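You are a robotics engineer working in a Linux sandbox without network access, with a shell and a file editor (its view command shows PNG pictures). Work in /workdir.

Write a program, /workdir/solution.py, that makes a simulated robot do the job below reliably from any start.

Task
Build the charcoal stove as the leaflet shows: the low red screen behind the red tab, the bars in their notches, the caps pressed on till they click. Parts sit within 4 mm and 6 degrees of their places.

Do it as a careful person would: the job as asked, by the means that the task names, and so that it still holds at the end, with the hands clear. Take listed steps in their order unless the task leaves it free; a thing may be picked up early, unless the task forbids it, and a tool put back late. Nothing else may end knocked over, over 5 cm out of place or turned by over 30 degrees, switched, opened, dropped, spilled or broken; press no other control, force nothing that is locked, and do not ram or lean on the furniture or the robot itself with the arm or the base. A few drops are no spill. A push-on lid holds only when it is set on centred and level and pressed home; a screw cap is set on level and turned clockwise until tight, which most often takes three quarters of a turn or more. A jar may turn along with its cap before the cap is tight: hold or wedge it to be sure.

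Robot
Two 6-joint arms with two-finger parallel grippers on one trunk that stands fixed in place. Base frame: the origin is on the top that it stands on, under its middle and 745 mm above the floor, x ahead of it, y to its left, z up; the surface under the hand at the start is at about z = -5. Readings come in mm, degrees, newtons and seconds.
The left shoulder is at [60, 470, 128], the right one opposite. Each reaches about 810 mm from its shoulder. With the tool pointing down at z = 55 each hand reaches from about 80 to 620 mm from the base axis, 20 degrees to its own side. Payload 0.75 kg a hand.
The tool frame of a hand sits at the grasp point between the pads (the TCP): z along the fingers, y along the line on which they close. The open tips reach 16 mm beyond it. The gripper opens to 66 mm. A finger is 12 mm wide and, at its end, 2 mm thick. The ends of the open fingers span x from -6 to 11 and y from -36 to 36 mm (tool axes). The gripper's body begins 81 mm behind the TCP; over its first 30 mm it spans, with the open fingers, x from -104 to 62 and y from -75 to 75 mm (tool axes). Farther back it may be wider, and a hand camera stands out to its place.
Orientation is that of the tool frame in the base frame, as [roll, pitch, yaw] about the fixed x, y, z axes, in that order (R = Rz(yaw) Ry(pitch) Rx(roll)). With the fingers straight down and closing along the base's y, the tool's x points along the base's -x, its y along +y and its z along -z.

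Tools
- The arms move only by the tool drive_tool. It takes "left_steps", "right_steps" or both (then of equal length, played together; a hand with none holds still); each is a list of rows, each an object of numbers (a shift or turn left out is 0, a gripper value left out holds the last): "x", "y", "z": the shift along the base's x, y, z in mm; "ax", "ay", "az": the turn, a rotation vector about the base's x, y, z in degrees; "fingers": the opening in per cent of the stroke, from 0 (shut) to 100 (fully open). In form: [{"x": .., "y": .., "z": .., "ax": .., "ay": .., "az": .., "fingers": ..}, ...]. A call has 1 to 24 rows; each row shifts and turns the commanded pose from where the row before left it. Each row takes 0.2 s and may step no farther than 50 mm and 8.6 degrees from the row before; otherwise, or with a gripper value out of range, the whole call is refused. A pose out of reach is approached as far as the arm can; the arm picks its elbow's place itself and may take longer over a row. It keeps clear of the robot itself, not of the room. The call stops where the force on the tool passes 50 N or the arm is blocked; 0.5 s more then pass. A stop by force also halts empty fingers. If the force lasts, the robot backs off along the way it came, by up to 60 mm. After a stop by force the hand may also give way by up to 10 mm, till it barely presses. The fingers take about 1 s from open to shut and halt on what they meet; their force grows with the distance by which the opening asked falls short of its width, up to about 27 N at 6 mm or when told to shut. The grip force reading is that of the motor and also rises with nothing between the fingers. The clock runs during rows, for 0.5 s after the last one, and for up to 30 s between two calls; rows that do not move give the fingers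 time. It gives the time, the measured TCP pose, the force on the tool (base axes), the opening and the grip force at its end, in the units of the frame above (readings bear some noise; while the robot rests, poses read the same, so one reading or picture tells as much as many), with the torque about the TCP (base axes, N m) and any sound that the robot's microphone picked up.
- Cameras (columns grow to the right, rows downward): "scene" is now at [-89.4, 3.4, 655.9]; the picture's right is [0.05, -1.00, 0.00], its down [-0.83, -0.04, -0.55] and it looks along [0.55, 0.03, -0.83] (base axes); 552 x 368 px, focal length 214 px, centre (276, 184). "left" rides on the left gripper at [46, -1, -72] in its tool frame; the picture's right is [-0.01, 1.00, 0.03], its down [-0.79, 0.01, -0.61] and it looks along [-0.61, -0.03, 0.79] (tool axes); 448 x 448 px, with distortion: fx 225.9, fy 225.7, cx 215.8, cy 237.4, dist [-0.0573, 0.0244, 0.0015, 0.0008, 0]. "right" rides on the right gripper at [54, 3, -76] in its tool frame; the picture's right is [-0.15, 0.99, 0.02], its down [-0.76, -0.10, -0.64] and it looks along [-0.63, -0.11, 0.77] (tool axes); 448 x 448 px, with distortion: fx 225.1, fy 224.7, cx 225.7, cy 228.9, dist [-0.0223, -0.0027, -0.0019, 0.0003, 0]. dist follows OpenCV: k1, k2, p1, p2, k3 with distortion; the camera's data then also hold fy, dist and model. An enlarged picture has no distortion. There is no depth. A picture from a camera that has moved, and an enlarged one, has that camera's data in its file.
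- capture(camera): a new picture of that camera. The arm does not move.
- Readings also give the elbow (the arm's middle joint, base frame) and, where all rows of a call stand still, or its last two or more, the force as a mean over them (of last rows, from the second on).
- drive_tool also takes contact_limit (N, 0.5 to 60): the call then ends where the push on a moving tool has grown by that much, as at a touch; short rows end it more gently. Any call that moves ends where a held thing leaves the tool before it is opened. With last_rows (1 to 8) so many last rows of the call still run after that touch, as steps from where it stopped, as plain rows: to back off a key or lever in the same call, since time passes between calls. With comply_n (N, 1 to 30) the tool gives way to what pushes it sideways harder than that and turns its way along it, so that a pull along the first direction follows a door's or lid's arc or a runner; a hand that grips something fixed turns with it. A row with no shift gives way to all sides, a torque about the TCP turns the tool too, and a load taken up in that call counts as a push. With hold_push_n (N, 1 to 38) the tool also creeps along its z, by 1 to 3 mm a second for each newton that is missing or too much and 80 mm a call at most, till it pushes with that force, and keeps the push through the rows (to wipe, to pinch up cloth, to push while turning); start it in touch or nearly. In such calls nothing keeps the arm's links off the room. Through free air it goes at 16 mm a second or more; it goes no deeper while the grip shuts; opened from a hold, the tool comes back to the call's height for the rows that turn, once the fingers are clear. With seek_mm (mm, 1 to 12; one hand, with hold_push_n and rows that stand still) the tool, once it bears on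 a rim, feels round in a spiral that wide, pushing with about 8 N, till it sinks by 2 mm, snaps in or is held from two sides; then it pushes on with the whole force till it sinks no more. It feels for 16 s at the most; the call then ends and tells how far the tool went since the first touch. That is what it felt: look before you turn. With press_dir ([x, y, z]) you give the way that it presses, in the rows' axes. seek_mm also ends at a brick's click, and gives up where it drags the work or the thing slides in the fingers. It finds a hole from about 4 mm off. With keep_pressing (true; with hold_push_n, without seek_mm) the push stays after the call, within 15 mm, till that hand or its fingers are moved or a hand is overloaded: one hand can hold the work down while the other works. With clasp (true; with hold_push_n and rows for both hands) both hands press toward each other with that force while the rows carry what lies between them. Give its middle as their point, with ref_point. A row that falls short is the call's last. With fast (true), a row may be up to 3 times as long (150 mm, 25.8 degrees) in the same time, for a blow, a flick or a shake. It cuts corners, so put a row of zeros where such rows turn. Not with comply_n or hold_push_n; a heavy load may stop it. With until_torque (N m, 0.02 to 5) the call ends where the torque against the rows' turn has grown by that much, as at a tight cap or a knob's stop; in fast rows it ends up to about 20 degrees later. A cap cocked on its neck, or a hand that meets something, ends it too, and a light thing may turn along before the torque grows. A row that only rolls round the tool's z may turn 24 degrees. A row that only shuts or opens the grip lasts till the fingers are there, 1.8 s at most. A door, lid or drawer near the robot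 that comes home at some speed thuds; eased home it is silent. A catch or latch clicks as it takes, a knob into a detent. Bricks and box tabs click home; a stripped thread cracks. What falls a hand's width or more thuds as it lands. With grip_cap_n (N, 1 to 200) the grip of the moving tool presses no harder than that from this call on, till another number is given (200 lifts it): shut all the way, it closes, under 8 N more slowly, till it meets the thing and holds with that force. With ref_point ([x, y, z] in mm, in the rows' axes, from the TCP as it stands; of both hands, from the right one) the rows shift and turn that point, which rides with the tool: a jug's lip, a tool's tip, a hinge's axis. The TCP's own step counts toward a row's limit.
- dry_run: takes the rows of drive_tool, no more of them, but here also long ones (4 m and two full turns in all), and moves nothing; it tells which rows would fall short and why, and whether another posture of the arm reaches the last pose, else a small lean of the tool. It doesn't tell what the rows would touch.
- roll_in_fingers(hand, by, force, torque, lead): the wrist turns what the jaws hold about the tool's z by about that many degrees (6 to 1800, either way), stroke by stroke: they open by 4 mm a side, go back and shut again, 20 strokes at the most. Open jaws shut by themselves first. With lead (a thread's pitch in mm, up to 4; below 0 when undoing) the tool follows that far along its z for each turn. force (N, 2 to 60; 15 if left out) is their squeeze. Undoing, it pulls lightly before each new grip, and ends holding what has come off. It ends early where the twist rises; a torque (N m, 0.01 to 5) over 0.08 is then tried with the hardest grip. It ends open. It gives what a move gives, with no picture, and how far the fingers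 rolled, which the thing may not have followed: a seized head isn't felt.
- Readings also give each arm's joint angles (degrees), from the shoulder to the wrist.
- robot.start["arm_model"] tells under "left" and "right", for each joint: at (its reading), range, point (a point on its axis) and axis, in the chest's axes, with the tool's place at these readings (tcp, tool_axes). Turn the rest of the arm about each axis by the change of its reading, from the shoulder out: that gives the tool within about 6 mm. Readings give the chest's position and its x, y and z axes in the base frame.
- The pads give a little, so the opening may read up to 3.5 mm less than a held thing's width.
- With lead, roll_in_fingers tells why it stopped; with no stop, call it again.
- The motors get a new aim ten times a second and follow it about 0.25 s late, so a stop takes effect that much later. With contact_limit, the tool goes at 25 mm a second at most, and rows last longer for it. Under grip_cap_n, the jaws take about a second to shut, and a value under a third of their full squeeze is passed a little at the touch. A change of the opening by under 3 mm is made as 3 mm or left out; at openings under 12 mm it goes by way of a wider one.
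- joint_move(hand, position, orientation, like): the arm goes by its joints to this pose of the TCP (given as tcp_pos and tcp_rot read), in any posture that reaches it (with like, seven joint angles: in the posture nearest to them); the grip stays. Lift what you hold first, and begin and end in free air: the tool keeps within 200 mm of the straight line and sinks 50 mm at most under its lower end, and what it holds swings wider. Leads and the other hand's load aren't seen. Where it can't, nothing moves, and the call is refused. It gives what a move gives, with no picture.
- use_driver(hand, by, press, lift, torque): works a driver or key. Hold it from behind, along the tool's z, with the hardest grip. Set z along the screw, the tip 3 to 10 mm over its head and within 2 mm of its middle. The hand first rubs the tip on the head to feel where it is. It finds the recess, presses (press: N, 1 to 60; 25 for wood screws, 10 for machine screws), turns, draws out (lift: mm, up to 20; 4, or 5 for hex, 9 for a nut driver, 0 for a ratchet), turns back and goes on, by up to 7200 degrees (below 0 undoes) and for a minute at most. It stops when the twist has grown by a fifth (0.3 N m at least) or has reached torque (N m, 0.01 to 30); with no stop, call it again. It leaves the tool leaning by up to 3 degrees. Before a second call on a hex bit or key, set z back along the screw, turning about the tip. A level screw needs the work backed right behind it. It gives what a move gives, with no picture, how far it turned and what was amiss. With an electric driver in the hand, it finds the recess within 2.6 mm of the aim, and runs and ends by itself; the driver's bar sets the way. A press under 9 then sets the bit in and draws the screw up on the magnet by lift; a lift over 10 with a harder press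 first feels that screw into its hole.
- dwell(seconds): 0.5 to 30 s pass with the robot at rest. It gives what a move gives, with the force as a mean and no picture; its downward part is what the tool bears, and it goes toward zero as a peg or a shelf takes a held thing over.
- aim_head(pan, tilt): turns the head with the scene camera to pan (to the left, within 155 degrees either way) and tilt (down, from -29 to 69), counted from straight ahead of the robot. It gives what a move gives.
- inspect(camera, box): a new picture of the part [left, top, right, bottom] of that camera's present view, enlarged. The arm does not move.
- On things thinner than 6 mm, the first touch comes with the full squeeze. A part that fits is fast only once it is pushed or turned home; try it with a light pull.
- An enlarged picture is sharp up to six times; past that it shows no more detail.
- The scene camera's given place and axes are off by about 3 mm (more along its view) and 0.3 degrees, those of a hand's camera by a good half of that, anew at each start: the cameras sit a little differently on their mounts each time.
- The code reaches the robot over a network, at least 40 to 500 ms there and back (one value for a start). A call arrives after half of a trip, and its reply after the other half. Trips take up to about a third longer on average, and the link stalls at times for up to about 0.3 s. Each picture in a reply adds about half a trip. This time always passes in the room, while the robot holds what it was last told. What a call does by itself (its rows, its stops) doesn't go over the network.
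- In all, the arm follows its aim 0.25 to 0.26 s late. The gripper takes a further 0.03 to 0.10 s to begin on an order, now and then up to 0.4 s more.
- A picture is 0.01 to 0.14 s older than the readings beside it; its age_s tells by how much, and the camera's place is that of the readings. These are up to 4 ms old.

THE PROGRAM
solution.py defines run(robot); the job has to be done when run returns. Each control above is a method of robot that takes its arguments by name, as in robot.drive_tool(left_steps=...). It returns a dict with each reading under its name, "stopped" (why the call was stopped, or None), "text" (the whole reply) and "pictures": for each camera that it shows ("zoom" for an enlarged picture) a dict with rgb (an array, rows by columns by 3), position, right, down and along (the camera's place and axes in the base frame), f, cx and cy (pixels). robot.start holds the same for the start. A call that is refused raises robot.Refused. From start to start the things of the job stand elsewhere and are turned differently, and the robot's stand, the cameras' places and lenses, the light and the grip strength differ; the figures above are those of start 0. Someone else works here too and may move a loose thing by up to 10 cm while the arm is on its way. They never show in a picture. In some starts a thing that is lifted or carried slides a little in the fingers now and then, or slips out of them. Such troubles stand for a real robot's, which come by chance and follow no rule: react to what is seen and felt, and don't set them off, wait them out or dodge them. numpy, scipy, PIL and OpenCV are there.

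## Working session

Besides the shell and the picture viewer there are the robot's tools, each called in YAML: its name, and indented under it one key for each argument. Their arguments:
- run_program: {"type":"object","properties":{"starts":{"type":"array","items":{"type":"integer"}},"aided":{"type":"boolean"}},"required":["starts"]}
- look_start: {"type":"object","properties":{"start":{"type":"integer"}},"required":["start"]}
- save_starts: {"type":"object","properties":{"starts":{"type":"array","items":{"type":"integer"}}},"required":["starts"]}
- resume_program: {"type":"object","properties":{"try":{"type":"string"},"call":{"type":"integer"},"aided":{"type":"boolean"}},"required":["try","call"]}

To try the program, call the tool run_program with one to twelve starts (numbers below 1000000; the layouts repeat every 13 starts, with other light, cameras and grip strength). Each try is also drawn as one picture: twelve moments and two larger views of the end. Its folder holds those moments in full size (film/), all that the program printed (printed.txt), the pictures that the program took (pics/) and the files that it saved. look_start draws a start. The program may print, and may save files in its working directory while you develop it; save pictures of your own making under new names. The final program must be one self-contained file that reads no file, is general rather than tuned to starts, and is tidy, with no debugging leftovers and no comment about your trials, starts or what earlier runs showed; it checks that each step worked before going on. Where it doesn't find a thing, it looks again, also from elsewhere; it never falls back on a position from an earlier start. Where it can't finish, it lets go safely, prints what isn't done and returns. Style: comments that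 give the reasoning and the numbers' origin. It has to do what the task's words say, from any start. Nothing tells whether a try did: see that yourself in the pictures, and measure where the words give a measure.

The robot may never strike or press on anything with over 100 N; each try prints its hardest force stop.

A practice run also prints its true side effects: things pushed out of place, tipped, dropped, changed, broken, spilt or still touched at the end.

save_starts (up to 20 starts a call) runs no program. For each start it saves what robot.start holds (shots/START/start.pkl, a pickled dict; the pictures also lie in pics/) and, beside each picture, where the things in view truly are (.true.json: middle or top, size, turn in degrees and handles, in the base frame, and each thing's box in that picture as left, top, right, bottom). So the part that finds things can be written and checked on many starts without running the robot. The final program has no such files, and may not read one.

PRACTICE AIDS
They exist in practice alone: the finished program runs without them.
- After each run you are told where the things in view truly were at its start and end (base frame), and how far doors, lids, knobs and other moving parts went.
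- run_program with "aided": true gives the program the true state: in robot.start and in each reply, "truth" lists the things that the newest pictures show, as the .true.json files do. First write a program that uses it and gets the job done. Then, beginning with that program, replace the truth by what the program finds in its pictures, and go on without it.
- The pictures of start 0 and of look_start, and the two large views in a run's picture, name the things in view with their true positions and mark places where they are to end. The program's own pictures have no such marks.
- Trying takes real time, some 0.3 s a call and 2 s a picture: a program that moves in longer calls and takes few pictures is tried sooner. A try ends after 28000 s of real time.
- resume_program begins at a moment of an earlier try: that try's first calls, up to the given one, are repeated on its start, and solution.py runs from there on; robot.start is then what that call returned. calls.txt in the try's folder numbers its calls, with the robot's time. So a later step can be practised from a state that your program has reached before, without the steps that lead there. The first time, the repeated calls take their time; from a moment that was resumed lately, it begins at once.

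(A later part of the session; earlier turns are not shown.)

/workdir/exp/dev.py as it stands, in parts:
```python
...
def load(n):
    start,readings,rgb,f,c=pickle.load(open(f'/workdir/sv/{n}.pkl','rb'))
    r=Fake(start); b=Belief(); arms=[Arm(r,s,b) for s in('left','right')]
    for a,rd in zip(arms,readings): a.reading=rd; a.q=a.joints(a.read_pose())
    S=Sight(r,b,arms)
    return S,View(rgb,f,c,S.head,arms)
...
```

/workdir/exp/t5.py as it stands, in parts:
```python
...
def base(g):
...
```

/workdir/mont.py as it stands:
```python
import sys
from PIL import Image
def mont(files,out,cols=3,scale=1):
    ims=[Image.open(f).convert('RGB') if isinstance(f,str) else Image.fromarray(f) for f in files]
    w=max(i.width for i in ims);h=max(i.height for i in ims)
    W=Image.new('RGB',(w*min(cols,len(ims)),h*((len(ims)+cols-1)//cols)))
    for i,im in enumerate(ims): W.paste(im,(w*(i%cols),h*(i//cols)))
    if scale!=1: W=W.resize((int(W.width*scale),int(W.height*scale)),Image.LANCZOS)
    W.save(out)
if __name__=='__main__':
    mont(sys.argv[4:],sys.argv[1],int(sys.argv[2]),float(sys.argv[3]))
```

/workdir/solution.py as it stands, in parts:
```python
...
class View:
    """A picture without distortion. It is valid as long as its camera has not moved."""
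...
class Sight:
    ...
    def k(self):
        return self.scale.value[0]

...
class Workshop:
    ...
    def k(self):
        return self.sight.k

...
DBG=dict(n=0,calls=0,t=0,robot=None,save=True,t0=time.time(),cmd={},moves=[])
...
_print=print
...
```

```bash
cd /workdir && cat src/h_shop.py
```

```text
# ----------------------------------------------------------------------------
# The workshop: what is where
# ----------------------------------------------------------------------------
KIT = {GRATE: 2, POST: 4, TALL_SCREEN: 1, NOTCHED_SCREEN: 2, LOW_SCREEN: 1, BAR: 3, CAP: 4}


def around(point, reach):
    return np.array([point - reach, point + reach])


class Workshop:
    def __init__(self, robot):
        self.belief = Belief()
        self.arms = [Arm(robot, side, self.belief) for side in ("left", "right")]
        self.sight = Sight(robot, self.belief, self.arms)
        self.table = self.belief.reset(Thing(None, flat_pose(0, 0, -5)), [0, 0, 5, 0, 0, 0])
        self.base = self.overview = None
        self.seats, self.strays = [], set()

    @property
    def k(self):
        return self.sight.k

    def room(self, arm, without=None):
        return Room(self.sight, self.table, arm, without)

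    def parts(self, *shapes):
        return [thing for thing in self.sight.things if thing.shape in shapes]

    # ---- getting about

    def park(self, arm):
        if abs(arm.q - arm.parked).max() > 5:
            arm.follow(self.room(arm).route(arm.parked))
            arm.fingers(STROKE)

    def travel(self, arm, T):
        for other in self.arms:
            if other is not arm:
                self.park(other)
        goal = arm.solve(T)
        if goal is None:
            raise Trouble(f"the {arm.side} hand cannot reach that far")
        arm.follow(self.room(arm).route(goal))

    def vantages(self, arm, point):
        """Readings, in random order, at which the hand's camera looks at the point from free air; near ones come first."""
        room, random = self.room(arm), self.sight.random
        sight_line = turn(Y * -17) @ Z  # the middle of what the fingers never hide
        for distance in np.r_[random.uniform(220, 330, 400), random.uniform(330, 500, 400)]:
            R = turn(np.r_[random.normal(0, 22, 2), 0]) @ turn(Z * random.uniform(-180, 180)) @ DOWN
            q = arm.solve(pose(point - R @ (arm.camera.value[:3, 3] + sight_line * distance), R), spare=10)
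            if q is not None and q[0] < 85 and arm.outreach(q) < 590 and (R @ sight_line)[2] < -0.65 and room.margins(q).min() > 28:
                yield q

    # ---- getting to know the room

    def survey(self):
        """Wide views, from the head first and then from the resting hands."""
        for arm in self.arms:
            self.park(arm)
        self.overview = self.sight.survey(self.sight.head, np.vstack([spots([x], [-450, 720], [z]) for x, z in ((-20, 0), (650, 150))]))
        yield self.overview
        for arm in self.arms:
            yield self.sight.survey(arm.camera, spots([80, 520], [-250, 330], [0, 150]))

    def find_kit(self, view):
        """Look for everything where it waits in a kit that is laid out."""
        sight, belief, find = self.sight, self.belief, Finder(self.sight, view, self.table).find
        self.base = find([BASE], flat_pose(0, 0, PLATE_TOP), scales=(0.93, 1.0, 1.07))
        if not self.base:
            return False
        belief.loosen(self.base, np.multiply([6, 6, 0.3, 0, 0, 0.3], 1 if view is self.overview else 6))
        k = self.k
        find(LEAFLETS, pose(R=turn(Y * 30)), around(self.base.pose[:3, 3] + 200 * X, [80, 200, 0]), range(-24, 25, 2), least=0.4)
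        board = find([BOARD], pose(), yaws=range(-60, 60, 2), least=0.35)
        if board:
            for y in HOLDERS:
                post = belief.reset(Thing(POST, board.value @ flat_pose(0, y * k, BOARD_TOP * k), self.table), [2.5, 2.5, 0.3, 0.3, 0.3, 3])
                if sight.fit([view], [post], 0.35, only=[post]):
                    sight.things.append(post)
            for shape, x, z, reach in ((CAP, -100, BOARD_TOP, [100, 150, 0]), (BAR, -190, RAIL_TOP, 85)):
                for _ in range(KIT[shape]):
                    find([shape], flat_pose(0, 0, z * k), around(apply(board.pose, x * k * X), reach))
        racked = flat_pose(0, 0, RACK_FLOOR * k)
        low = find([LOW_SCREEN], racked)
        for shape in (NOTCHED_SCREEN, NOTCHED_SCREEN, TALL_SCREEN) if low else ():  # they stand side by side
            find([shape], racked, around(low.pose[:3, 3], 150), yaw_of(low.pose) + np.arange(-6, 7, 2), least=0.4)
        for _ in range(KIT[GRATE]):
            find([GRATE], pose())
        return True

    def calibrate(self, arm, marks):
        """Look at known things, each time from where the arm's pose is least sure."""

        def doubt(q):
            levers = arm.levers(q)
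            i = np.concatenate([self.belief.index[unknown] for unknown in levers])
            v, w = np.hsplit(np.vstack(list(levers.values())), 2)
            lever = np.c_[v + np.cross(w, arm.pose_at(q)[:3, 3]), 300 * w]
            return np.trace(lever.T @ self.belief.cov[np.ix_(i, i)] @ lever)

        choices = [(tuple(q), mark) for mark in marks for q in itertools.islice(self.vantages(arm, mark.pose[:3, 3]), 25)]
        seen = 0
        for _ in range(min(16, len(choices))):
            # The base comes first and often: its many edges are matched even while the arm is degrees off.
            q, mark = max(choices, key=lambda c: (c[1] is self.base or seen in (2, 4, 5), doubt(np.array(c[0]))))
            choices.remove((q, mark))
            with contextlib.suppress(Trouble):
                self.travel(arm, arm.pose_at(np.array(q)))
                seen += self.sight.fit([self.sight.look(arm.camera, self.sight.outline(mark), 40)], marks, 0.6) > 0
            log("calib", arm.side, np.round(q), arm.offsets.value, self.k, self.table.pose[2, 3], self.base.pose[:3, 3])  #DBG
            if seen == 8:
                break
        if seen < 4:
            raise Trouble(f"the {arm.side} hand's camera does not recognise the kit")

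    def refit(self, thing, only=None):
        """Match a thing afresh in the overview, so that its pose hangs together with that camera's errors."""
        self.belief.reset(thing, [0, 0, 0, 2.5 if thing.shape in SCREENS else 0.05, 0.05, 0])
        self.belief.loosen(thing, [9, 9, 0.3, 0, 0, 1.5], about=pose(R=thing.pose[:3, :3].T))
        self.sight.fit([self.overview], [thing], 0.35, only)

    def prepare(self):
        if not any(self.find_kit(view) for _ in range(2) for view in self.survey()):
            raise Trouble("the stove's base is not found")
        marks = self.parts(BASE, GRATE, BAR)
        for mark in marks[1:]:
            self.refit(mark)
        self.sight.fit([self.sight.look(self.sight.head, self.sight.outline(self.base), 2)], [self.base])
        for arm in self.arms:
            self.calibrate(arm, marks)
        for thing in self.sight.things:  # the head camera is now known better, and with it all that it saw
            if thing not in marks:
                self.refit(thing, only=[thing])
        self.lay_out_seats()

    def lay_out_seats(self):
        """The parts' places on the base, in the leaflet's order."""
        sides = {"back": (1, 0), "left": (0, 1), "right": (0, -1), "front": (-1, 0)}
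        posts = {f"{a} {b}": PITCH * np.add(sides[a], sides[b]) for a in ("back", "front") for b in ("left", "right")}
        drop = POST_TOP - SOCKET_TOP
        places = (
            [(side, GRATE, (0, TRAY_MIDDLE * sides[side][1], 0), 0, TRAY_TOP) for side in ("right", "left")]
            + [(corner, POST, (*p, 0), 0, SOCKET_TOP) for corner, p in posts.items()]
            + [(side, shape, (*np.multiply(sides[side], PITCH), SOCKET_TOP), 90 * sides[side][0], drop) for side, shape in (
                ("back", TALL_SCREEN), ("right", NOTCHED_SCREEN), ("left", NOTCHED_SCREEN), ("front", LOW_SCREEN))]
            + [(row, BAR, (x, 0, SOCKET_TOP + TALL - NOTCH_DEPTH), 90, NOTCH_DEPTH)
               for row, x in zip(("back", "middle", "front"), NOTCHES)]
            + [(corner, CAP, (*p, POST_TOP), 0, PIN_TOP - POST_TOP) for corner, p in posts.items()])
        self.seats = [Place(f"{where} {shape.name}", shape, flat_pose(*np.multiply(p, self.k), yaw), self.base, entry * self.k)
                      for where, shape, p, yaw, entry in places]

    # ---- keeping track

    def seated_pose(self, T, place):
        """Of the poses that a part's symmetry allows at a place, the nearest to T."""
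        spin = yaw_of(inv(place.pose) @ T)
        return place.pose @ flat_pose(0, 0, 0, spin - wrap(spin, 360 / place.shape.symmetry))

    def misfit(self, part, place):
        """How far each corner of the part's underside is from where the place has it."""
        underside = corners(part.shape.bounds)[::2] * self.k
        return apply(part.pose, underside) - apply(self.seated_pose(part.pose, place), underside)

    def sits(self, part, seat):
        """Within the task's 4 mm and 6 degrees, with some room for the error of sight."""
        d = offset(self.seated_pose(part.pose, seat), part.pose)
        return norm(d[:3]) < 3.2 and norm(d[3:]) < 5 and self.misfit(part, seat)[:, 2].max() < 4.5

    def unsettle(self, part):
        """Allow for a small shift, which is hardest to notice along the part's length."""
        size = part.shape.bounds[1] - part.shape.bounds[0]
        self.belief.loosen(part, np.r_[2 + size / 35, 2, 2, 2], about=pose(part.shape.bounds.mean(0)))

    def recognise(self, views, part, suspect):
        """Whether the part is still about where it was. Its pose is changed only if another matches clearly better."""
        hits, total = self.sight.tally(views, [part])
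        if total < 100 and not suspect:  # hidden
            return True
        before, saved = hits / max(total, 60), self.belief.save()
        self.unsettle(part)
        moved = self.sight.fit(views, [part], max(0.55, before + (-0.02 if suspect else 0.05)), only=[part])
        if not moved:
            self.belief.restore(saved)
        log("stock", part.shape.name, part.pose[:3, 3], round(total), before, moved, vs_truth(self, part))  #DBG
        return moved or before > 0.35

    def hunt(self, views, area):
        """Search for the missing parts. Returns the shapes that are missing still."""
        for shape, count in KIT.items():
            while len(self.parts(shape)) < count and (part := Hunt(self.sight, views, self.table, shape).find(area)):
                self.strays.add(part)
                log("hunted", part.shape.name, part.pose[:3, 3], part.pose[:3, 2], vs_truth(self, part))  #DBG
        return [shape for shape, count in KIT.items() if len(self.parts(shape)) < count]

    def take_stock(self, suspect=None):
        """See where all the parts are now, and which seats are filled."""
        sight, views = self.sight, list(self.survey())
        sight.fit(views, [self.base] + [seat.part for seat in self.seats if seat.part], 0.3)
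        debug_stock(self, views, suspect)  #DBG
        spot = self.base.pose[:3, 3]
        for part in sorted(self.parts(*KIT), key=lambda part: part is not suspect):
            if not self.recognise(views, part, part is suspect):
                sight.things.remove(part)
                spot = part.pose[:3, 3] * [1, 1, 0]
        missing = self.hunt(views, around(spot, 200)) and self.hunt(views, WORKTOP)
        # What is inside or behind something shows only to a hand that comes over it.
        for point, arm in itertools.product([self.base.pose[:3, 3], spot] * 2, self.arms):
            q = next(self.vantages(arm, point), None) if missing else None
            if q is not None:
                self.travel(arm, arm.pose_at(q))
                missing = self.hunt([self.overview, sight.look(arm.camera, corners(around(point, 200)))], around(point, 200))
        for seat in self.seats:
            seat.part = next((part for part in self.parts(seat.shape) if self.sits(part, seat)), None)
```

```bash
cd /workdir && cat src/i_build.py exp/dbg.py
```

```text
# ----------------------------------------------------------------------------
# Building
# ----------------------------------------------------------------------------
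class Builder(Workshop):
    def __init__(self, robot):
        super().__init__(robot)
        self.mishaps = collections.Counter()  # by arm and grasp
        self.clicked = set()  # the caps that were heard to click

    def vacant(self):
        return [seat for seat in self.seats if not seat.part]

    # ---- choosing part, hand and grasp

    def way_stations(self, shape):
        """Places where a part can be left for another hand or grasp."""
        if shape in SCREENS:  # a screen stands only in grooves
            return [Place("way station", shape, seat.value, self.base, seat.entry) for seat in self.vacant() if seat.shape in SCREENS
                    and all(norm((part.pose - seat.pose)[:2, 3]) > 30 for part in self.parts(*SCREENS))]
        room, view, stations = self.room(self.arms[0]), self.overview, []

        def drawback(p):  # both hands reach best in front of the robot, and the table should look bare
            patch = view.pixels(apply(self.table.pose, p + spots(range(-30, 31, 6), range(-30, 31, 6), [0])))
            return norm((p - 150 * X) * [1, 2, 0]) - 300 * view.at(view.masks["plain"], patch).mean()

        grid = sorted(spots(range(90, 420, 30), range(-150, 151, 30), [0]), key=drawback)
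        for rest in shape.rests:
            upright = rest[2, 2] > 0.5
            for yaw in np.arange(0, 360 / (shape.symmetry if upright else 1), 45):
                R = turn(Z * yaw) @ rest
                points = shape.skin * self.k @ R.T
                chosen = []
                for p in np.array(grid) - Z * points[:, 2].min():
                    if (len(chosen) < (3 if upright else 1) and all(norm(p - other) > 55 for other in chosen)
                            and room.gap(apply(self.table.pose, p + points)) > 30):
                        chosen.append(p)
                stations += [Place("way station", shape, pose(p, R), self.table, 0.0) for p in chosen]
        return stations

    def depth_of(self, part):
        """How far the part has to rise to be free of what is round it."""
        room, points = self.room(self.arms[0], part), apply(part.pose, part.shape.skin * self.k)
        least = 16 if part.shape is POST or part.shape in SCREENS else 0  # holders and rack
        return max([least] + [h + 2 for h in range(0, 130, 2) if room.gap(points + Z * h) < 1])

    def plan(self, seat):
        """The next move toward filling the seat. What has strayed is taken first, before it gets in the way."""
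        loose = [part for part in self.parts(seat.shape) if all(other.part is not part for other in self.seats)]
        planner, stations = Planner(seat.shape, self.arms, self.room, self.mishaps), self.way_stations(seat.shape)
        for parts in ([part for part in loose if part in self.strays], loose):
            starts = [Place("old place", part.shape, part.value, part.parent, self.depth_of(part), part) for part in parts]
            move = starts and planner.first_move(starts, stations, seat)
            if move:
                log("plan", seat.name, "->", move.end.name, move.arm.side, move.start.pose[:3, 3].round(), move.start.entry, move.end_hold.grasp.point, move.end_hold.grasp.tilt, move.cost)  #DBG
                return move
        raise Trouble(f"no {seat.shape.name} is {'within reach' if loose else 'found'}")

    # ---- picking up

    def pick(self, arm, place, hold):
        sight, belief, part, width = self.sight, self.belief, place.part, hold.grasp.width * self.k
        self.travel(arm, part.pose @ hold.back)
        if arm.opening < STROKE - 5:
            arm.fingers(STROKE)
        belief.loosen(part, [2, 2, 0.3, 2 if part.shape in SCREENS else 0.2, 0.2, 4 if part.shape is POST else 1])
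        before = part.pose  #DBG
        if not sight.fit([sight.look(arm.camera, sight.outline(part), 15)], [part], 0.5):
            raise Trouble(f"the {part.shape.name} is not where it was")
        log("seen", offset(before, part.pose).round(1), vs_truth(self, part))  #DBG
        arm.fingers(width + hold.grasp.slack)
        grip, way = part.pose @ hold.tool, unit((part.pose @ (hold.back - hold.tool))[:3, 3])
        arm.straight(part.pose @ hold.back, shifted(grip, 20 * way))
        arm.approach(grip, 12 * way, 1.8, tries=3)
        if arm.miss(grip) > 5:
            raise Trouble(f"the fingers do not get round the {part.shape.name}")
        arm.fingers(0)
        log("grip", arm.opening, width, arm.reading[arm.side + "_grasp_force"], offset(grip, arm.pose))  #DBG
        if not width - 4.5 < arm.opening < width + 2.5:
            raise Trouble(f"the fingers missed the {part.shape.name}")
        # The pads centre the part and square it with themselves.
        d = offset(grip, arm.pose) * [1, 0, 1, 0, 1, 0]
        place.value, part.value, part.parent, arm.load, arm.clicked = part.value, inv(nudged(hold.tool, d)), arm, part, False
        belief.reset(part, [1.5, 1.2, 1.5, 1, 2, 1], about=inv(part.value) @ pose(10 * Z))

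    # ---- putting in

    def above(self, arm, place, hold, height):
        """The tool's pose with its load so high over the place, turned as the hold has it."""
        held = arm.load.value
        return shifted(self.seated_pose(place.pose @ hold.tool @ held, place) @ inv(held), Z * height)

    def neighbours(self, place):
        """The base and the parts that guide a part into this place."""
        way = apply(place.pose, place.shape.skin * self.k)
        return [self.base] + [seat.part for seat in self.seats if seat.part and box_distance(
            seat.shape.bulk * self.k, apply(inv(seat.pose), way)).min() < 4]

    def close_ups(self, *things):
        points = np.vstack([self.sight.outline(thing) for thing in things])
        return [self.sight.look(camera, points, 10) for camera in self.sight.names]

    def eye_up(self, arm, place):
        """See how the load sits in the fingers, and how the hand stands to the stove. Returns the corners' heights."""
        part, views = arm.load, self.close_ups(arm.load, place)
        before = part.value  #DBG
        self.sight.fit(views, self.neighbours(place), 0.55)
        for doubt in (1, 3):  # between the pads a part can slide two ways and pivot
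            self.belief.loosen(part, [3 * doubt, 0.2, 3 * doubt, 0.3, 4 * doubt, 0.3], about=inv(part.value) @ pose(10 * Z))
            if self.sight.fit(views, [part], 0.65 if doubt == 1 else 0.45):
                log("inhand", offset(inv(before), inv(part.value)).round(1), self.belief.spread(part).round(1), "misfit", self.misfit(part, place)[[0, 3]].ravel(), vs_truth(self, part))  #DBG
                return self.misfit(part, place)[:, 2]
        raise Trouble(f"the {part.shape.name} is not seen in the hand")

    def enter(self, arm, place, hold):
        """Bring the load over the place and thread it into what guides it."""
        above = functools.partial(self.above, arm, place, hold)
        arm.straight(shifted(arm.pose, Z * (self.depth_of(arm.load) + 16)), step=8, touching=True)
        self.travel(arm, above(place.entry + 20))
        self.eye_up(arm, place)
        if not place.entry:
            return
        for attempt in range(7):
            aside = turn(Z * 72 * attempt) @ X * (1.2 if attempt > 1 else 0)  # after two misses, feel round
            arm.approach(shifted(above(place.entry + 8), aside), 12 * Z, 1.8)
            arm.straight(shifted(above(max(place.entry - 9, -1)), aside), step=3, touching=True)
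            if arm.clicked or self.eye_up(arm, place).max() < max(place.entry - 2.5, 2):
                return
            arm.straight(shifted(arm.pose, 12 * Z), above(place.entry + 20), step=6)
        raise Trouble(f"the {arm.load.shape.name} does not go in")

    def bear_down(self, arm, forces, done):
        for newtons in forces:
            if done() or norm(arm.reading[arm.side + "_force"]) > 40:  # the robot breaks off at 50 N
                break
            arm.press(newtons)
        if newtons > forces[0]:
            arm.press(0)

    def lower(self, arm, place, hold):
        """Let the load down its guides, stage by stage so that it is straightened before it wedges."""
        part, above = arm.load, functools.partial(self.above, arm, place, hold)

        def height():
            return self.misfit(part, place)[:, 2].mean()

        for _ in range(8):
            if height() < 18:
                break
            aim = max(height() - 28, 8)
            arm.straight(above(aim), step=5, touching=True)
            if self.eye_up(arm, place).mean() > aim + 7:
                arm.straight(above(height() + 2), step=5, touching=True)
        else:
            raise Trouble(f"the {part.shape.name} is wedged")
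        arm.straight(above(-1), step=4, touching=True)
        if part.shape is CAP and place in self.seats:
            self.bear_down(arm, range(8, 50, 5), lambda: arm.clicked)
        else:
            self.bear_down(arm, (4, 8), lambda: height() < 1.2)

    def thumb(self, arm, cap):
        """Press a cap on with the shut fingertips."""
        T = pose(apply(cap.pose, Z * 16 * self.k) - TIP * arm.pose[:3, 2], arm.pose[:3, :3])
        arm.fingers(0)
        arm.straight(shifted(T, 22 * Z))
        arm.approach(shifted(T, 10 * Z), 12 * Z, 2)
        arm.straight(T, step=4, touching=True)
        self.bear_down(arm, range(8, 55, 5), lambda: arm.clicked)
        arm.straight(shifted(T, 25 * Z))

    def let_go(self, arm, hold):
        """Open the fingers and draw them back the way they came."""
        part, arm.load = arm.load, None
        if part:
            part.value, part.parent = inv(self.table.pose) @ part.pose, self.table
            self.belief.reset(part, 1)
        arm.fingers(hold.grasp.width * self.k + hold.grasp.slack)
        arm.straight(arm.pose @ inv(hold.tool) @ hold.back)

    def put(self, arm, place, hold):
        part = arm.load
        self.enter(arm, place, hold)
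        with contextlib.suppress(Trouble):  # what wedges slides home once it is let go; pulling would lift the posts
            self.lower(arm, place, hold)
        self.let_go(arm, hold)
        part.value, part.parent = inv(place.parent.pose) @ self.seated_pose(part.pose, place), place.parent
        if part.shape is CAP and place in self.seats:
            for _ in range(2):
                if not arm.clicked:
                    self.thumb(arm, part)
            if arm.clicked:
                self.clicked.add(place)
        self.unsettle(part)
        seen = self.sight.fit(self.close_ups(part), [part])
        log("placed", seen, self.misfit(part, place)[[0, 3]].ravel(), arm.clicked, vs_truth(self, part))  #DBG
        if not seen or place in self.seats and not self.sits(part, place):
            raise Trouble(f"the {part.shape.name} does not sit right")
        place.part = part

    def set_down(self, arm):
        """The last resort: lower the load onto whatever is under it."""
        room, T = self.room(arm), arm.pose
        while (q := arm.solve(shifted(T, -3 * Z))) is not None and min(room.gaps(q, arm.opening)) > 0:
            T = shifted(T, -3 * Z)
        arm.straight(T, step=5, touching=True)

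    # ---- the whole job

    def carry_out(self, move):
        """Make a move. However it ends, the hand is empty afterwards."""
        arm, grasp = move.arm, move.end_hold.grasp
        try:
            self.pick(arm, move.start, move.start_hold)
            held = arm.opening
            for place, hold in [(move.end, move.end_hold)] * 2 + [(move.start, move.start_hold)]:
                try:
                    return self.put(arm, place, hold)
                except Trouble as trouble:
                    if not arm.load or arm.opening < min(held - 1, 0.7 * held) or place is move.start:
                        raise
                    print("Trying again:", trouble)
                    self.mishaps[arm, grasp] += 1
        except Trouble:
            self.mishaps[arm, grasp] += 0.5
            if arm.load and arm.opening > 1:
                with contextlib.suppress(Trouble):
                    self.set_down(arm)
            self.let_go(arm, move.start_hold)
            raise

    def build(self):
        """Fill the seats in their order. Stock is taken at first, after every setback, and at the end."""
        suspect = None
        for _ in range(20):
            try:
                self.take_stock(suspect)
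                if not self.vacant():
                    return
                for seat in self.vacant():
                    for _ in range(6):  # way stations and second tries included
                        if not seat.part:
                            move = self.plan(seat)
                            suspect = move.start.part
                            self.carry_out(move)
                            suspect = None
                    if not seat.part:
                        raise Trouble(f"the {seat.name} does not get to its seat")
            except Trouble as trouble:
                print("Setback:", trouble)

    def undone(self):
        if not self.seats:
            return ["the whole stove"]
        silent = [seat for seat in self.seats if seat.shape is CAP and seat.part and seat not in self.clicked]
        return [seat.name for seat in self.vacant()] + [f"{seat.name} (no click heard)" for seat in silent]


def run(robot):
    robot = Spy(robot)  #DBG
    builder = Builder(robot)
    try:
        builder.prepare()
        checkpoint(builder, "prep")  #DBG
        builder.build()
    except (Trouble, robot.Refused) as trouble:
        print("Giving up:", trouble)
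    for arm in builder.arms:
        with contextlib.suppress(Trouble, robot.Refused):
            builder.park(arm)
    undone = builder.undone()
    print("Not done: " + ", ".join(undone) if undone else "The stove is built.")
import os, pickle, json, time, sys, types
from PIL import Image
np.set_printoptions(precision=1,suppress=True,linewidth=220)
DBG=dict(n=0,calls=0,t=0,robot=None,save=True,t0=time.time(),cmd={},moves=[])
def log(*a):
    with open('log.txt','a') as f: print(' '.join(' '.join([f"[{DBG['calls']}]"]+[str(round(float(x),2) if isinstance(x,(float,np.floating)) else x) for x in a]).split()).replace('[ ','[').replace(' ]',']'),file=f)
def overlay(sight,view,things,scale=1):
    im=cv2.resize(view.rgb,None,fx=scale,fy=scale,interpolation=cv2.INTER_CUBIC) if scale!=1 else view.rgb.copy()
    im=(255*(im/255.)**.7).astype(np.uint8)
    if scale==1: im[~view.free&(cv2.dilate(view.free.astype(np.uint8),np.ones((3,3)))>0)]=(0,120,255)
    for t in sight.traces([view],things,600):
        o,s=view.edges_across(t.pixels,t.normals,4)
        ok=((s*(abs(o)<np.clip(.4*t.zoom,1.1,2.5)[:,None])).max(1)>.2)&(view.edge_distance(t.pixels,t.normals)<3.5)
        for p,g,z in zip(((t.pixels+.5)*scale).astype(int),ok,t.zoom):
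            r=2 if z>3 else 1
            im[p[1]:p[1]+r,p[0]:p[0]+r]=(0,255,0) if g else (255,0,255)
    return im
def debug_fit(sight,views,things,quality,z,ok):
    if views[0].rgb.shape[0]>500 or not DBG['save']: return
    DBG['n']+=1; os.makedirs('dbg',exist_ok=True)
    ims=[overlay(sight,v,things) for v in views]
    im=np.hstack([np.pad(i,((0,448-i.shape[0]),(0,0),(0,0))) for i in ims])
    cv2.putText(im,f"{DBG['n']} c{DBG['calls']} {things[0].shape.name} {quality:.2f} {'ok' if ok else 'FAIL'}",(4,14),0,.5,(255,255,0),1)
    Image.fromarray(im).save(f"dbg/{DBG['n']:03d}.jpg",quality=92,subsampling=0)
    log(f"   fit#{DBG['n']}",'+'.join(t.shape.name for t in things),'+'.join(sight.names[v.camera] for v in views),f"q={quality:.2f} zz={z@z:.1f}",'' if ok else 'FAIL')
class Spy:
    def __init__(s,robot):
        for nm in ('<run_path>',):
            m=types.ModuleType(nm); m.__dict__.update(globals()); sys.modules[nm]=m
        if DBG.get('record',True): pickle.dump(('start',{},robot.start),open('record.pkl','wb'))
        DBG['robot']=robot; s.start=robot.start; DBG['truth']=robot.start.get('truth')
    @property
    def Refused(s): return DBG['robot'].Refused
    def __getattr__(s,name):
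        if name.startswith('__'): raise AttributeError(name)
        def f(**k):
            r=getattr(DBG['robot'],name)(**k); DBG['calls']+=1
            if DBG.get('record',True): pickle.dump((name,k,r),open('record.pkl','ab'))
            if r.get('truth'): DBG['truth']=r['truth']; DBG['truths']=(DBG.get('truths',[])+[r['truth']])[-30:]
            DBG['t']=r.get('time_s',DBG['t'])
            if r.get('stopped'): log('STOP',DBG['t'],r['stopped'])
            extra=r.get('text','').split('head pan, tilt')[-1].split('\n')[1:]
            if name=='drive_tool' and extra and not r.get('stopped'): log('TEXT',extra)
            if name=='drive_tool': DBG['moves'].append((DBG['calls'],k,{a:b for a,b in r.items() if a not in('pictures','truth')}))
            return r
        return f
def checkpoint(job,name,**extra):
    pickle.dump((job,DBG['calls'],DBG['n'],extra),open(f'state_{name}.pkl','wb')); log('CHECKPOINT',name)
    pickle.dump(DBG['moves'],open('moves.pkl','wb'))
def restore(robot,path):
    Spy(robot); job,DBG['calls'],DBG['n'],extra=pickle.load(open(path,'rb'))
    by={s.name:s for s in (BASE,BOARD,GRATE,POST,CAP,BAR,*SCREENS)}
    for t in list(job.belief.index)+job.seats+[e for e in extra.values() if isinstance(e,Thing)]:
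        if getattr(t,'shape',None): t.shape=by.get(t.shape.name,t.shape)
    return job,extra
def vs_truth(job,p):
    tr=DBG.get('truth')
    if not tr: return ''
    tr=tr['things'] if isinstance(tr,dict) else tr
    b=np.array([p.shape.bulk[:,0].min(0),p.shape.bulk[:,1].max(0)])
    c=apply(p.pose,b.mean(0)*job.k); l=[t for t in tr if t['name'].endswith(p.shape.name)]
    if not l: return ''
    t=min(l,key=lambda t:norm(c-t['centre']))
    return f"est-true {c-t['centre']} yaw {wrap(yaw_of(p.pose)-t['yaw'],90):.1f} tilt {angle(p.pose[:3,2],Z):.1f}/{t.get('tilt')}"
class Replay:
    Refused=RuntimeError
    def __init__(s,path,skip=0):
        s.f=open(path,'rb'); s.start=pickle.load(s.f)[2]; DBG['record']=False
        for _ in range(skip): pickle.load(s.f)
    def __getattr__(s,name):
        def f(**k):
            n,_,r=pickle.load(s.f); assert n==name,(n,name); return r
        return f
def debug_move(arm,T0,path,touching):
    G=arm.pose_at(path[-1]); T=arm.pose
    log(f"      mv {arm.side[0]}{touching if isinstance(touching,str) else 'T' if touching else ''} n={len(path)}",(G[:3,3]-T0[:3,3]).round(1),'err',(T[:3,3]-G[:3,3]).round(1),rotvec(T[:3,:3]@G[:3,:3].T).round(1),'F',np.round(arm.reading[arm.side+'_force']),'w',arm.opening)

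_print=print
def print(*a,**k):
    if 'file' not in k: log('PRINT',*a)
    _print(*a,**k)
def debug_stock(job,views,suspect):
    if not DBG['save']: return
    n=DBG['calls']; os.makedirs('dbg',exist_ok=True)
    for v in views: Image.fromarray(v.rgb).save(f'dbg/stock{n}_{job.sight.names[v.camera]}.jpg',quality=90)
    pickle.dump((job,suspect,[(v.rgb,v.f,v.centre+.5,v.camera) for v in views],DBG.get('truths')),open(f'stock{n}.pkl','wb'))
    pickle.dump(DBG['moves'],open('moves.pkl','wb'))
    log('time',DBG['t'],time.time()-DBG['t0'],time.process_time())
```

```bash
cd /workdir && cat exp/t20.py; ls runs/023_start5 runs/023_start0 | head -60; grep -n "STOP" runs/023_start*/log.txt | head; grep -n "PRINT" runs/023_start5/log.txt | head -8
```

```text
import sys,types,pickle
src=open('/workdir/runs/022_start0/solution.py').read()
m=types.ModuleType('<run_path>'); sys.modules['<run_path>']=m; m.__dict__['__name__']='<run_path>'
exec(compile(src,'s','exec'),m.__dict__); globals().update({k:v for k,v in m.__dict__.items() if not k.startswith('__')})
job,calls,n,_=pickle.load(open('/workdir/runs/022_start0/state_s13.pkl','rb'))
moves={c:(k,r) for c,k,r in pickle.load(open('/workdir/runs/022_start0/moves.pkl','rb'))}
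bar=job.seats[11].part
for c,arm in [(c,job.arms[0] if "left_steps" in moves[c][0] else job.arms[1]) for c in moves if 527<c<573 and len(list(moves[c][0].values())[0])>6]:
    prev=max(i for i in moves if i<c); arm.reading=moves[prev][1]; T=arm.read_pose()
    out=[]
    for row in moves[c][0][arm.side+'_steps']:
        T=pose(T[:3,3]+[row.get(a,0) for a in 'xyz'],turn([row.get('a'+a,0) for a in 'xyz'])@T[:3,:3])
        q=arm.joints(T); P=arm.pose_at(q)
        pts=apply(P,np.vstack(both_fingers(FINGER_SKIN,arm.opening)+[PALM_SKIN]))
        out.append(box_distance(bar.shape.bulk*job.k,apply(inv(bar.pose),pts)).min())
    print(c,np.round(out))
runs/023_start0:
calls.txt
dbg
film
film.png
log.txt
moves.pkl
pics
printed.txt
record.pkl
solution.py
state_prep.pkl
stock709.pkl
stock744.pkl
stock870.pkl
stock90.pkl
stock924.pkl

runs/023_start5:
calls.txt
dbg
film
film.png
log.txt
moves.pkl
pics
printed.txt
record.pkl
solution.py
state_prep.pkl
stock120.pkl
stock174.pkl
stock568.pkl
stock588.pkl
stock608.pkl
stock628.pkl
stock648.pkl
stock668.pkl
stock688.pkl
stock708.pkl
stock728.pkl
stock748.pkl
stock768.pkl
stock788.pkl
stock808.pkl
stock828.pkl
stock848.pkl
stock868.pkl
stock888.pkl
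stock92.pkl
runs/023_start0/log.txt:600:[684] STOP 1100.0 stopped in row 1 (left hand): the held thing left the tool; the commanded pose is now the measured one
77:[97] PRINT Setback: the grate is not where it was
125:[151] PRINT Setback: the grate is not where it was
476:[545] PRINT Setback: no bar is within reach
496:[568] PRINT Setback: no bar is within reach
515:[588] PRINT Setback: no bar is within reach
534:[608] PRINT Setback: no bar is within reach
553:[628] PRINT Setback: no bar is within reach
572:[648] PRINT Setback: no bar is within reach
```

```bash
cd /workdir && n=$(grep -n "STOP" runs/023_start0/log.txt | head -1 | cut -d: -f1); sed -n "$((n-8)),$((n+45))p" runs/023_start0/log.txt | grep -v "stock" | cut -c1-190
```

```text
[676] mv l n=45 [-113.2 -368.5 -327.3] err [-2. -2.1 1.3] [-0.7 0. 0.1] F [-0. -2. 5.] w 66.1
[677] fit#164 cap left q=1.00 zz=0.5
[677] seen [-0. -0.5 -0.2 0.1 0. 0.4] est-true [-7.8 0. 0.6] yaw 43.3 tilt 0.1/0
[679] mv l n=3 [3.9 3.1 -14.5] err [-0.7 -0.6 0.1] [-0.4 0.1 0.] F [-0. -3. 4.] w 43.0
[680] mv l n=3 [3.9 3.3 -19.7] err [-0.8 0.7 -2.6] [0.2 -0. 0.3] F [-1. 8. 1.] w 43.0
[681] mv l n=5 [0.8 -0.7 2.6] err [-0.5 -1.1 0.4] [0. 0.2 -0.] F [-0. -3. 2.] w 43.0
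[682] grip 26.1 27.12 27.6 [0. -0.9 -0.2 -0. -0.1 -0.]
[683] mv lT n=2 [-0. -0. 16.] err [0.6 -0.5 -3.5] [0.2 -0.1 0.1] F [-1. -1. -7.] w 27.0
[684] STOP 1100.0 stopped in row 1 (left hand): the held thing left the tool; the commanded pose is now the measured one
[686] mv l n=3 [-5.5 -4.7 33.1] err [0.8 -5.7 9.3] [-1.5 -0.6 -0.2] F [1. -1. -6.] w 43.0
[686] PRINT Setback: stopped in row 1 (left hand): the held thing left the tool; the commanded pose is now the measured one
[688] mv l n=35 [113.2 375.4 301.6] err [-0.7 -4. 11.3] [-0.1 -0.8 0.6] F [4. 3. 5.] w 43.0
[709] time 1113.5 1142.16 105.46
[709] plan front left cap -> front left cap left [153. -3. -4.] 0 [0 0 8] 0 0.72
[709] ROUTE 15 3 65
[712] mv l n=65 [-106.5 -359. -336.9] err [5.7 -1.2 7.5] [2. -0.6 0.1] F [1. -2. 4.] w 66.1
[713] fit#165 cap left q=1.00 zz=0.5
[713] seen [0.3 0.3 -0.3 0.1 0.9 0.3] est-true [-6.9 0.1 0.8] yaw 40.8 tilt 0.2/0
[715] mv l n=3 [-4. 1.2 -21.8] err [1.8 -1.6 9.4] [1.6 -0.6 -0.2] F [-0. -2. 4.] w 43.0
[716] mv l n=5 [-1.8 1.6 -29.4] err [1.1 -0.6 7.5] [1.7 -0.2 -0.2] F [1. -4. 4.] w 43.0
[717] mv l n=4 [-1.1 0.6 -7.5] err [1.1 -1.1 9.2] [1.5 -0.2 -0.2] F [1. -2. 3.] w 43.0
[718] mv l n=4 [-1.1 1.1 -9.2] err [1.7 -1.7 10.8] [1.2 0.1 -0.1] F [0. -2. 4.] w 43.0
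[720] mv l n=3 [-0.1 -0.7 34.5] err [2.3 -1.5 6.1] [1.3 -0.1 0.1] F [-0. -1. -6.] w 43.0
[720] PRINT Setback: the fingers do not get round the cap
[720] ROUTE 25 3 42
[723] mv l n=42 [101.8 366.6 309.1] err [-0.4 -3.9 7.3] [-0.6 -1.1 1.2] F [4. 4. 5.] w 43.0
[744] time 1174.3 1196.45 121.65
```

```bash
cd /workdir && grep -n "placed\|plan " runs/023_start2/log.txt | cut -c1-170 | sed -n 20,60p; grep "stock " runs/023_start2/log.txt | sed -n 18,36p | cut -c1-150
```

```text
331:[386] placed 0.82 [0.5 -0.2 0.7 0.4 0.8 0.6] False est-true [-6.3 1.9 -0.1] yaw -0.1 tilt 0.2/0
332:[386] plan left notched screen -> left notched screen left [456. 569. 8.] 16 [0. 0. 73.] 12 0.05
365:[424] placed 0.82 [1. -0.5 0.8 0.9 0.9 0.9] False est-true [-7.2 1.5 -0.] yaw 0.6 tilt 0.1/0
366:[424] plan front low screen -> front low screen left [418. 555. 8.] 16 [0. 0. 28.] 0 0.83
400:[461] placed 0.94 [0.4 -0.3 0.7 0.2 -0.3 1.] False est-true [-7. 1.4 0.3] yaw 0.2 tilt 0.4/0
401:[461] plan back bar -> back bar left [248. -36. 14.] 2 [0. 0. 6.6] -12 0.49
421:[484] placed 0.96 [0.5 -0. -1.3 1.4 0. -1.9] False est-true [-6.4 1.9 -0.7] yaw -0.0 tilt 3.3/0
422:[484] plan middle bar -> middle bar left [291. -41. 14.] 2 [0. 0. 7.1] -22 0.85
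445:[510] placed 0.92 [0.7 -0.3 -1.2 1.3 -0.2 -2.4] False est-true [-6.2 1.6 -0.9] yaw 0.0 tilt 3.4/0
446:[510] plan front bar -> front bar left [359. -26. 14.] 2 [0. 0. 7.1] -22 1.56
469:[536] placed 0.94 [0.9 1.3 -1.8 0.6 1.3 -2.1] False est-true [-6. 1.1 -1.] yaw 0.2 tilt 1.8/0
470:[536] plan back left cap -> back left cap left [428. 36. 6.] 2 [0 0 8] -22 2.71
512:[581] placed 0.97 [0.4 0.1 -0. 0.4 0.2 0.1] True est-true [-7.1 1.8 -1.2] yaw -44.6 tilt 0.1/0
513:[581] plan back right cap -> way station right [408. -150. 4.] 4 [0 0 8] 0 0.0
533:[606] placed 0.98 [1.3 1.8 -0.2 1.3 1.8 -0.1] False est-true [-257.7 88.8 -11.1] yaw 0.1 tilt 0.4/0
534:[606] plan back right cap -> back right cap left [151. 2. -5.] 0 [0 0 8] -12 0.24
580:[657] placed 0.94 [0.1 -0.2 0.1 0.2 -0.1 -0.] True est-true [-3. -209.7 -1.2] yaw -34.0 tilt 0.2/0
581:[657] plan front left cap -> way station right [404. -85. 6.] 2 [0 0 8] -12 0.23
603:[684] placed 0.99 [-0.3 0.1 -0.4 -0.3 0.1 -0.3] False est-true [-5.3 0.1 -1.3] yaw -41.0 tilt 0.2/0
604:[684] plan front left cap -> front left cap left [150. 0. -5.] 0 [0 0 8] 0 0.0
635:[720] placed 0.96 [-0.8 -0.2 -0. -0.5 -0.3 -0.] True est-true [-7.2 1. -0.8] yaw -41.3 tilt 0.3/0
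636:[720] plan front right cap -> front right cap left [435. -29. 4.] 4 [0 0 8] -30 3.71
678:[765] placed 0.98 [-0.4 -0.6 0.1 -0.6 -0.4 0.2] True est-true [-5.7 0.7 -0.7] yaw 13.6 tilt 0.1/0
698:[788] plan back tall screen -> back tall screen left [459. 253. 37.] 122 [0. 0. 73.] 12 0.28
748:[839] placed 0.9 [1.5 -1.2 1. 2.5 -1.2 0.9] False est-true [-6.6 6. -0.5] yaw -0.1 tilt 2.3/2
749:[839] plan front bar -> front bar left [306. 249. 127.] 0 [0. 0. 6.] 0 0.01
769:[863] placed 0.93 [0.4 -0.1 -1.4 -0.3 -0.1 -2.2] False est-true [-5.9 1.8 -0.9] yaw 0.4 tilt 2.4/0
[788] stock post [465.6 145.4 12.5] 851 0.73 0.0 est-true [-6.2 2.4 -1.8] yaw -0.2 tilt 0.2/0
[788] stock post [253.9 141.1 13.] 1104 0.92 0.0 est-true [-5.9 1. -1.4] yaw 0.8 tilt 0.1/0
[788] stock post [249.9 352.7 13.] 912 0.95 0.0 est-true [-7.2 0.5 -1.4] yaw 0.3 tilt 0.2/0
[788] stock post [461.2 357.2 12.7] 317 0.79 0.0 est-true [-7.6 2.2 -1.6] yaw 0.1 tilt 0.2/0
[788] stock cap [254.4 141.4 139.8] 448 0.82 0.88 est-true [-5.6 1.3 -1.3] yaw 13.7 tilt 0.9/0
[788] stock cap [466. 145.4 139.9] 413 0.86 0.0 est-true [206. 5.4 -1.2] yaw 3.0 tilt 0.2/0
[788] stock cap [461.9 356.9 139.9] 224 0.82 0.0 est-true [-7.1 1.9 -1.1] yaw -44.6 tilt 0.1/0
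[788] stock cap [249.6 352.8 140.] 479 0.81 0.93 est-true [-7.3 0.9 -1.1] yaw -41.5 tilt 0.8/0
[788] stock bar [305.6 248.9 126.9] 1895 0.64 0.97 est-true [-6. 1.9 -0.8] yaw 0.4 tilt 6.1/0
[788] stock bar [357.5 248.7 127.4] 1870 0.49 0.92 est-true [-6.9 1.7 -0.3] yaw 0.3 tilt 3.8/0
[788] stock bar [410.8 250.1 127.1] 1217 0.73 0.94 est-true [-6.8 2.1 -0.6] yaw -0.0 tilt 4.8/0
[788] stock low screen [252.6 246.3 37.8] 1093 0.96 0.0 est-true [-6.2 0.2 0.2] yaw 0.2 tilt 0.4/0
[788] stock notched screen [356.2 355.5 36.7] 957 0.83 0.89 est-true [-6.6 2.3 -1.1] yaw 0.6 tilt 0.3/0
[788] stock notched screen [360.7 143.5 37.4] 1095 0.88 0.0 est-true [-5.3 1.6 -0.4] yaw 0.0 tilt 0.0/0
[788] stock tall screen [458.9 253.4 36.8] 675 0.67 0.89 est-true [-9.3 4.3 -1.1] yaw 0.3 tilt 3.2/0
[788] stock grate [358.3 293.7 13.3] 3085 0.84 0.0 est-true [-6.7 1.7 -0.6] yaw 0.2 tilt 0.0/0
[788] stock grate [360.1 204.5 13.3] 2684 0.82 0.0 est-true [-6.9 1.5 -0.6] yaw 0.2 tilt 0.1/0
[886] stock post [465.6 145.4 12.5] 825 0.32 0.0 est-true [-110.1 67.5 73.2] yaw -4.2 tilt 0.2/89
[886] stock post [254.2 140.7 11.6] 1101 0.81 0.97 est-true [-5.7 0.8 -2.8] yaw 0.6 tilt 1.7/2
```

```bash
cd /workdir && cat > exp/ld.py <<'E'
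import sys,types,pickle
def load_src(path):
    src=open(path).read()
    m=types.ModuleType('<run_path>'); sys.modules['<run_path>']=m; m.__dict__['__name__']='<run_path>'
    exec(compile(src,path,'exec'),m.__dict__)
    m.DBG['save']=False; m.DBG['record']=False
    m.log=lambda *a: m._print(*a)
    return m
def relink(m,job):
    by={s.name:s for s in (m.BASE,m.BOARD,m.GRATE,m.POST,m.CAP,m.BAR,*m.SCREENS)}
    for t in list(job.belief.index)+job.seats:
        if getattr(t,'shape',None): t.shape=by.get(t.shape.name,t.shape)
def stock(m,path):
    job,suspect,vs,truths=pickle.load(open(path,'rb')); relink(m,job)
    views=[m.View(*v,job.arms) for v in vs]
    return job,suspect,views,truths
E
cat > exp/t30.py <<'E'
from ld import *
m=load_src('/workdir/solution.py'); globals().update({k:v for k,v in m.__dict__.items() if not k.startswith('__')})
job,suspect,views,truths=stock(m,'/workdir/runs/023_start0/stock924.pkl')
seen={}
for tr in truths:
    for t in (tr['things'] if isinstance(tr,dict) else tr): seen[t['name'],tuple(np.round(np.array(t['centre'])/10))]=t
for t in seen.values(): m._print({k:v for k,v in t.items() if k!='box'})
m._print(job.k,job.base.pose)
E
cd exp && python3 t30.py | cut -c1-200
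```

```text
{'name': 'coal grate', 'centre': [350.0, 40.0, 34.0], 'size': [78.0, 162.0, 40.0], 'yaw': 88.0, 'tilt': 0, 'foot_top_z': [14.0, 54.0]}
{'name': 'coal grate', 'centre': [353.0, 127.0, 34.0], 'size': [78.0, 162.0, 40.0], 'yaw': 88.0, 'tilt': 0, 'foot_top_z': [14.0, 54.0]}
{'name': 'low screen', 'centre': [248.0, 87.0, 63.0], 'size': [199.0, 2.0, 52.0], 'yaw': 88.0, 'tilt': 0, 'foot_top_z': [37.0, 89.0]}
{'name': 'notched screen', 'centre': [348.0, -21.0, 87.0], 'size': [199.0, 2.0, 99.0], 'yaw': -2.0, 'tilt': 0, 'foot_top_z': [37.0, 136.0]}
{'name': 'notched screen', 'centre': [356.0, 187.0, 87.0], 'size': [199.0, 2.0, 99.0], 'yaw': 178.0, 'tilt': 0, 'foot_top_z': [37.0, 136.0]}
{'name': 'tall screen', 'centre': [455.0, 80.0, 87.0], 'size': [199.0, 2.0, 99.0], 'yaw': -92.0, 'tilt': 0, 'foot_top_z': [37.0, 136.0]}
{'name': 'grooved post', 'centre': [460.0, 184.0, 81.0], 'size': [21.0, 21.0, 134.0], 'yaw': -92.0, 'tilt': 0, 'foot_top_z': [14.0, 148.0]}
{'name': 'grooved post', 'centre': [243.0, -17.0, 81.0], 'size': [21.0, 21.0, 134.0], 'yaw': 178.0, 'tilt': 0, 'foot_top_z': [14.0, 148.0]}
{'name': 'grooved post', 'centre': [251.0, 192.0, 81.0], 'size': [21.0, 21.0, 134.0], 'yaw': 88.0, 'tilt': 0, 'foot_top_z': [14.0, 148.0]}
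{'name': 'grooved post', 'centre': [452.0, -24.0, 81.0], 'size': [21.0, 21.0, 134.0], 'yaw': 88.0, 'tilt': 0, 'foot_top_z': [14.0, 148.0]}
{'name': 'pot bar', 'centre': [300.0, 87.0, 132.0], 'size': [240.0, 13.0, 13.0], 'yaw': -92.0, 'tilt': 0, 'foot_top_z': [126.0, 138.0]}
{'name': 'pot bar', 'centre': [353.0, 82.0, 132.0], 'size': [240.0, 13.0, 13.0], 'yaw': -92.0, 'tilt': 0, 'foot_top_z': [126.0, 138.0]}
{'name': 'pot bar', 'centre': [404.0, 82.0, 132.0], 'size': [240.0, 13.0, 13.0], 'yaw': 88.0, 'tilt': 0, 'foot_top_z': [126.0, 138.0]}
{'name': 'post cap', 'centre': [460.0, 184.0, 147.0], 'size': [27.0, 27.0, 17.0], 'yaw': 145.0, 'tilt': 0, 'foot_top_z': [138.0, 155.0]}
{'name': 'post cap', 'centre': [452.0, -24.0, 147.0], 'size': [27.0, 27.0, 17.0], 'yaw': 164.0, 'tilt': 0, 'foot_top_z': [138.0, 155.0]}
{'name': 'post cap', 'centre': [251.0, 192.0, 147.0], 'size': [27.0, 27.0, 17.0], 'yaw': 38.0, 'tilt': 0, 'foot_top_z': [138.0, 155.0]}
{'name': 'pot bar', 'centre': [353.0, 82.0, 135.0], 'size': [240.0, 13.0, 13.0], 'yaw': -92.0, 'tilt': 1, 'foot_top_z': [128.0, 141.0]}
1.0429053302720892 [[  1.    0.    0.  343.7]
 [ -0.    1.   -0.   84.7]
 [ -0.    0.    1.   14.2]
 [  0.    0.    0.    1. ]]
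```

```bash
cd /workdir && grep -n "fit#.* bar" runs/023_start2/log.txt | sed -n 14,40p | cut -c1-100; grep -n "inspect" runs/023_start2/calls.txt | awk -F: '$1>478 && $1<486' | cut -c1-150; ls runs/023_start2/pics | sed -n 1,3p; ls runs/023_start2/pics | wc -l
```

```text
759:[852] fit#190 bar scene+left+right q=0.96 zz=4.2
764:[857] fit#192 bar scene+left+right q=0.92 zz=1.7
768:[863] fit#193 bar scene+left+right q=0.93 zz=3.3
482:482 778.4 s inspect
483:483 778.6 s inspect
484:484 778.8 s inspect
000_left.json
000_left.png
000_right.json
1436
```

```bash
cd /workdir && sed -n 401,469p runs/023_start2/log.txt | grep "fit#\|inhand\|grip" | cut -c1-170; ls runs/023_start2/pics | grep -i zoom | sed -n 300,304p
```

```text
[464] fit#114 bar left q=0.99 zz=3.3
[468] grip 12.2 12.68 32.9 [-0.6 -0.4 0.5 -0. 0.3 0.3]
[473] fit#115 base+notched screen+notched screen scene+left+right q=0.82 zz=4.5
[473] fit#116 bar scene+left+right q=0.97 zz=9.0
[473] inhand [-0.3 0.4 0.6 2.8 0.1 -0.5] [0.3 0.1 0.3 0.5 0.1 0.2] misfit [0.7 0.6 26.5 1.1 0.6 25.3] est-true [-6.4 1.5 -0.3] yaw 0.1 tilt 3.0/0
[478] fit#117 base+notched screen+notched screen scene+left+right q=0.81 zz=3.4
[478] fit#118 bar scene+left+right q=0.95 zz=2.4
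[478] inhand [0.1 -0. -0.1 0.5 -0. -0.1] [0.3 0.1 0.3 0.4 0.1 0.2] misfit [0.2 0.1 -1. 1.1 0.2 -1.5] est-true [-6.4 2.1 -0.4] yaw -0.0 tilt 0.6/3
[484] fit#119 bar scene+left+right q=0.96 zz=5.5
[487] fit#120 bar left q=0.93 zz=10.8
[491] grip 12.2 12.68 33.1 [-0.4 0.2 0.5 0.2 -0.1 -0.1]
[496] fit#121 base+notched screen+notched screen scene+left+right q=0.84 zz=5.1
[496] fit#122 bar scene+left+right q=0.95 zz=7.5
[496] inhand [-0.3 0.2 0.8 2. -0.2 -0.9] [0.3 0.1 0.3 0.5 0.1 0.2] misfit [-1.2 1.2 24.5 -0.2 1.2 26.3] est-true [-5.7 2. -0.7] yaw -0.1 tilt 2.0/1
[504] fit#123 base+notched screen+notched screen scene+left+right q=0.85 zz=7.2
[504] fit#124 bar scene+left+right q=0.91 zz=3.2
[504] inhand [-0.3 0.1 -0. 0.6 0. -0.3] [0.3 0.1 0.3 0.4 0.1 0.2] misfit [0.8 -0.1 -1.5 1.3 -0. -0.9] est-true [-5.8 1.8 -0.3] yaw 0.1 tilt 0.7/2
[510] fit#125 bar scene+left+right q=0.92 zz=5.3
[513] fit#126 bar left q=0.99 zz=0.5
[519] grip 12.2 12.68 32.8 [-1.3 0.8 -0.4 0.1 -0. 0.4]
[524] fit#127 base+notched screen+notched screen scene+left+right q=0.86 zz=3.1
[524] fit#128 bar scene+left+right q=0.94 zz=1.7
[524] inhand [0.3 0.2 -0.2 1.1 -0.2 -0.3] [0.3 0.1 0.3 0.5 0.1 0.2] misfit [1.5 0. 23.1 1.2 -0. 24.] est-true [-6.3 1.8 -0.5] yaw 0.2 tilt 1.3/0
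[530] fit#129 base+notched screen+notched screen scene+left+right q=0.88 zz=4.2
[530] fit#130 bar scene+left+right q=0.92 zz=0.8
[530] inhand [-0.2 -0. -0.1 0.4 0.1 -0.2] [0.3 0.1 0.3 0.4 0.1 0.2] misfit [0.4 1.1 -0.1 0.7 1.1 -1.8] est-true [-6.1 1.9 -1.] yaw 0.1 tilt 0.7/1
[536] fit#131 bar scene+left+right q=0.94 zz=5.7
1107_zoom.png
1108_zoom.json
1108_zoom.png
1109_zoom.json
1109_zoom.png
```

```bash
cd /workdir && python3 mont.py /tmp/m.png 1 1 runs/023_start2/dbg/119.jpg runs/023_start2/dbg/131.jpg
```

```text
(no output)
```

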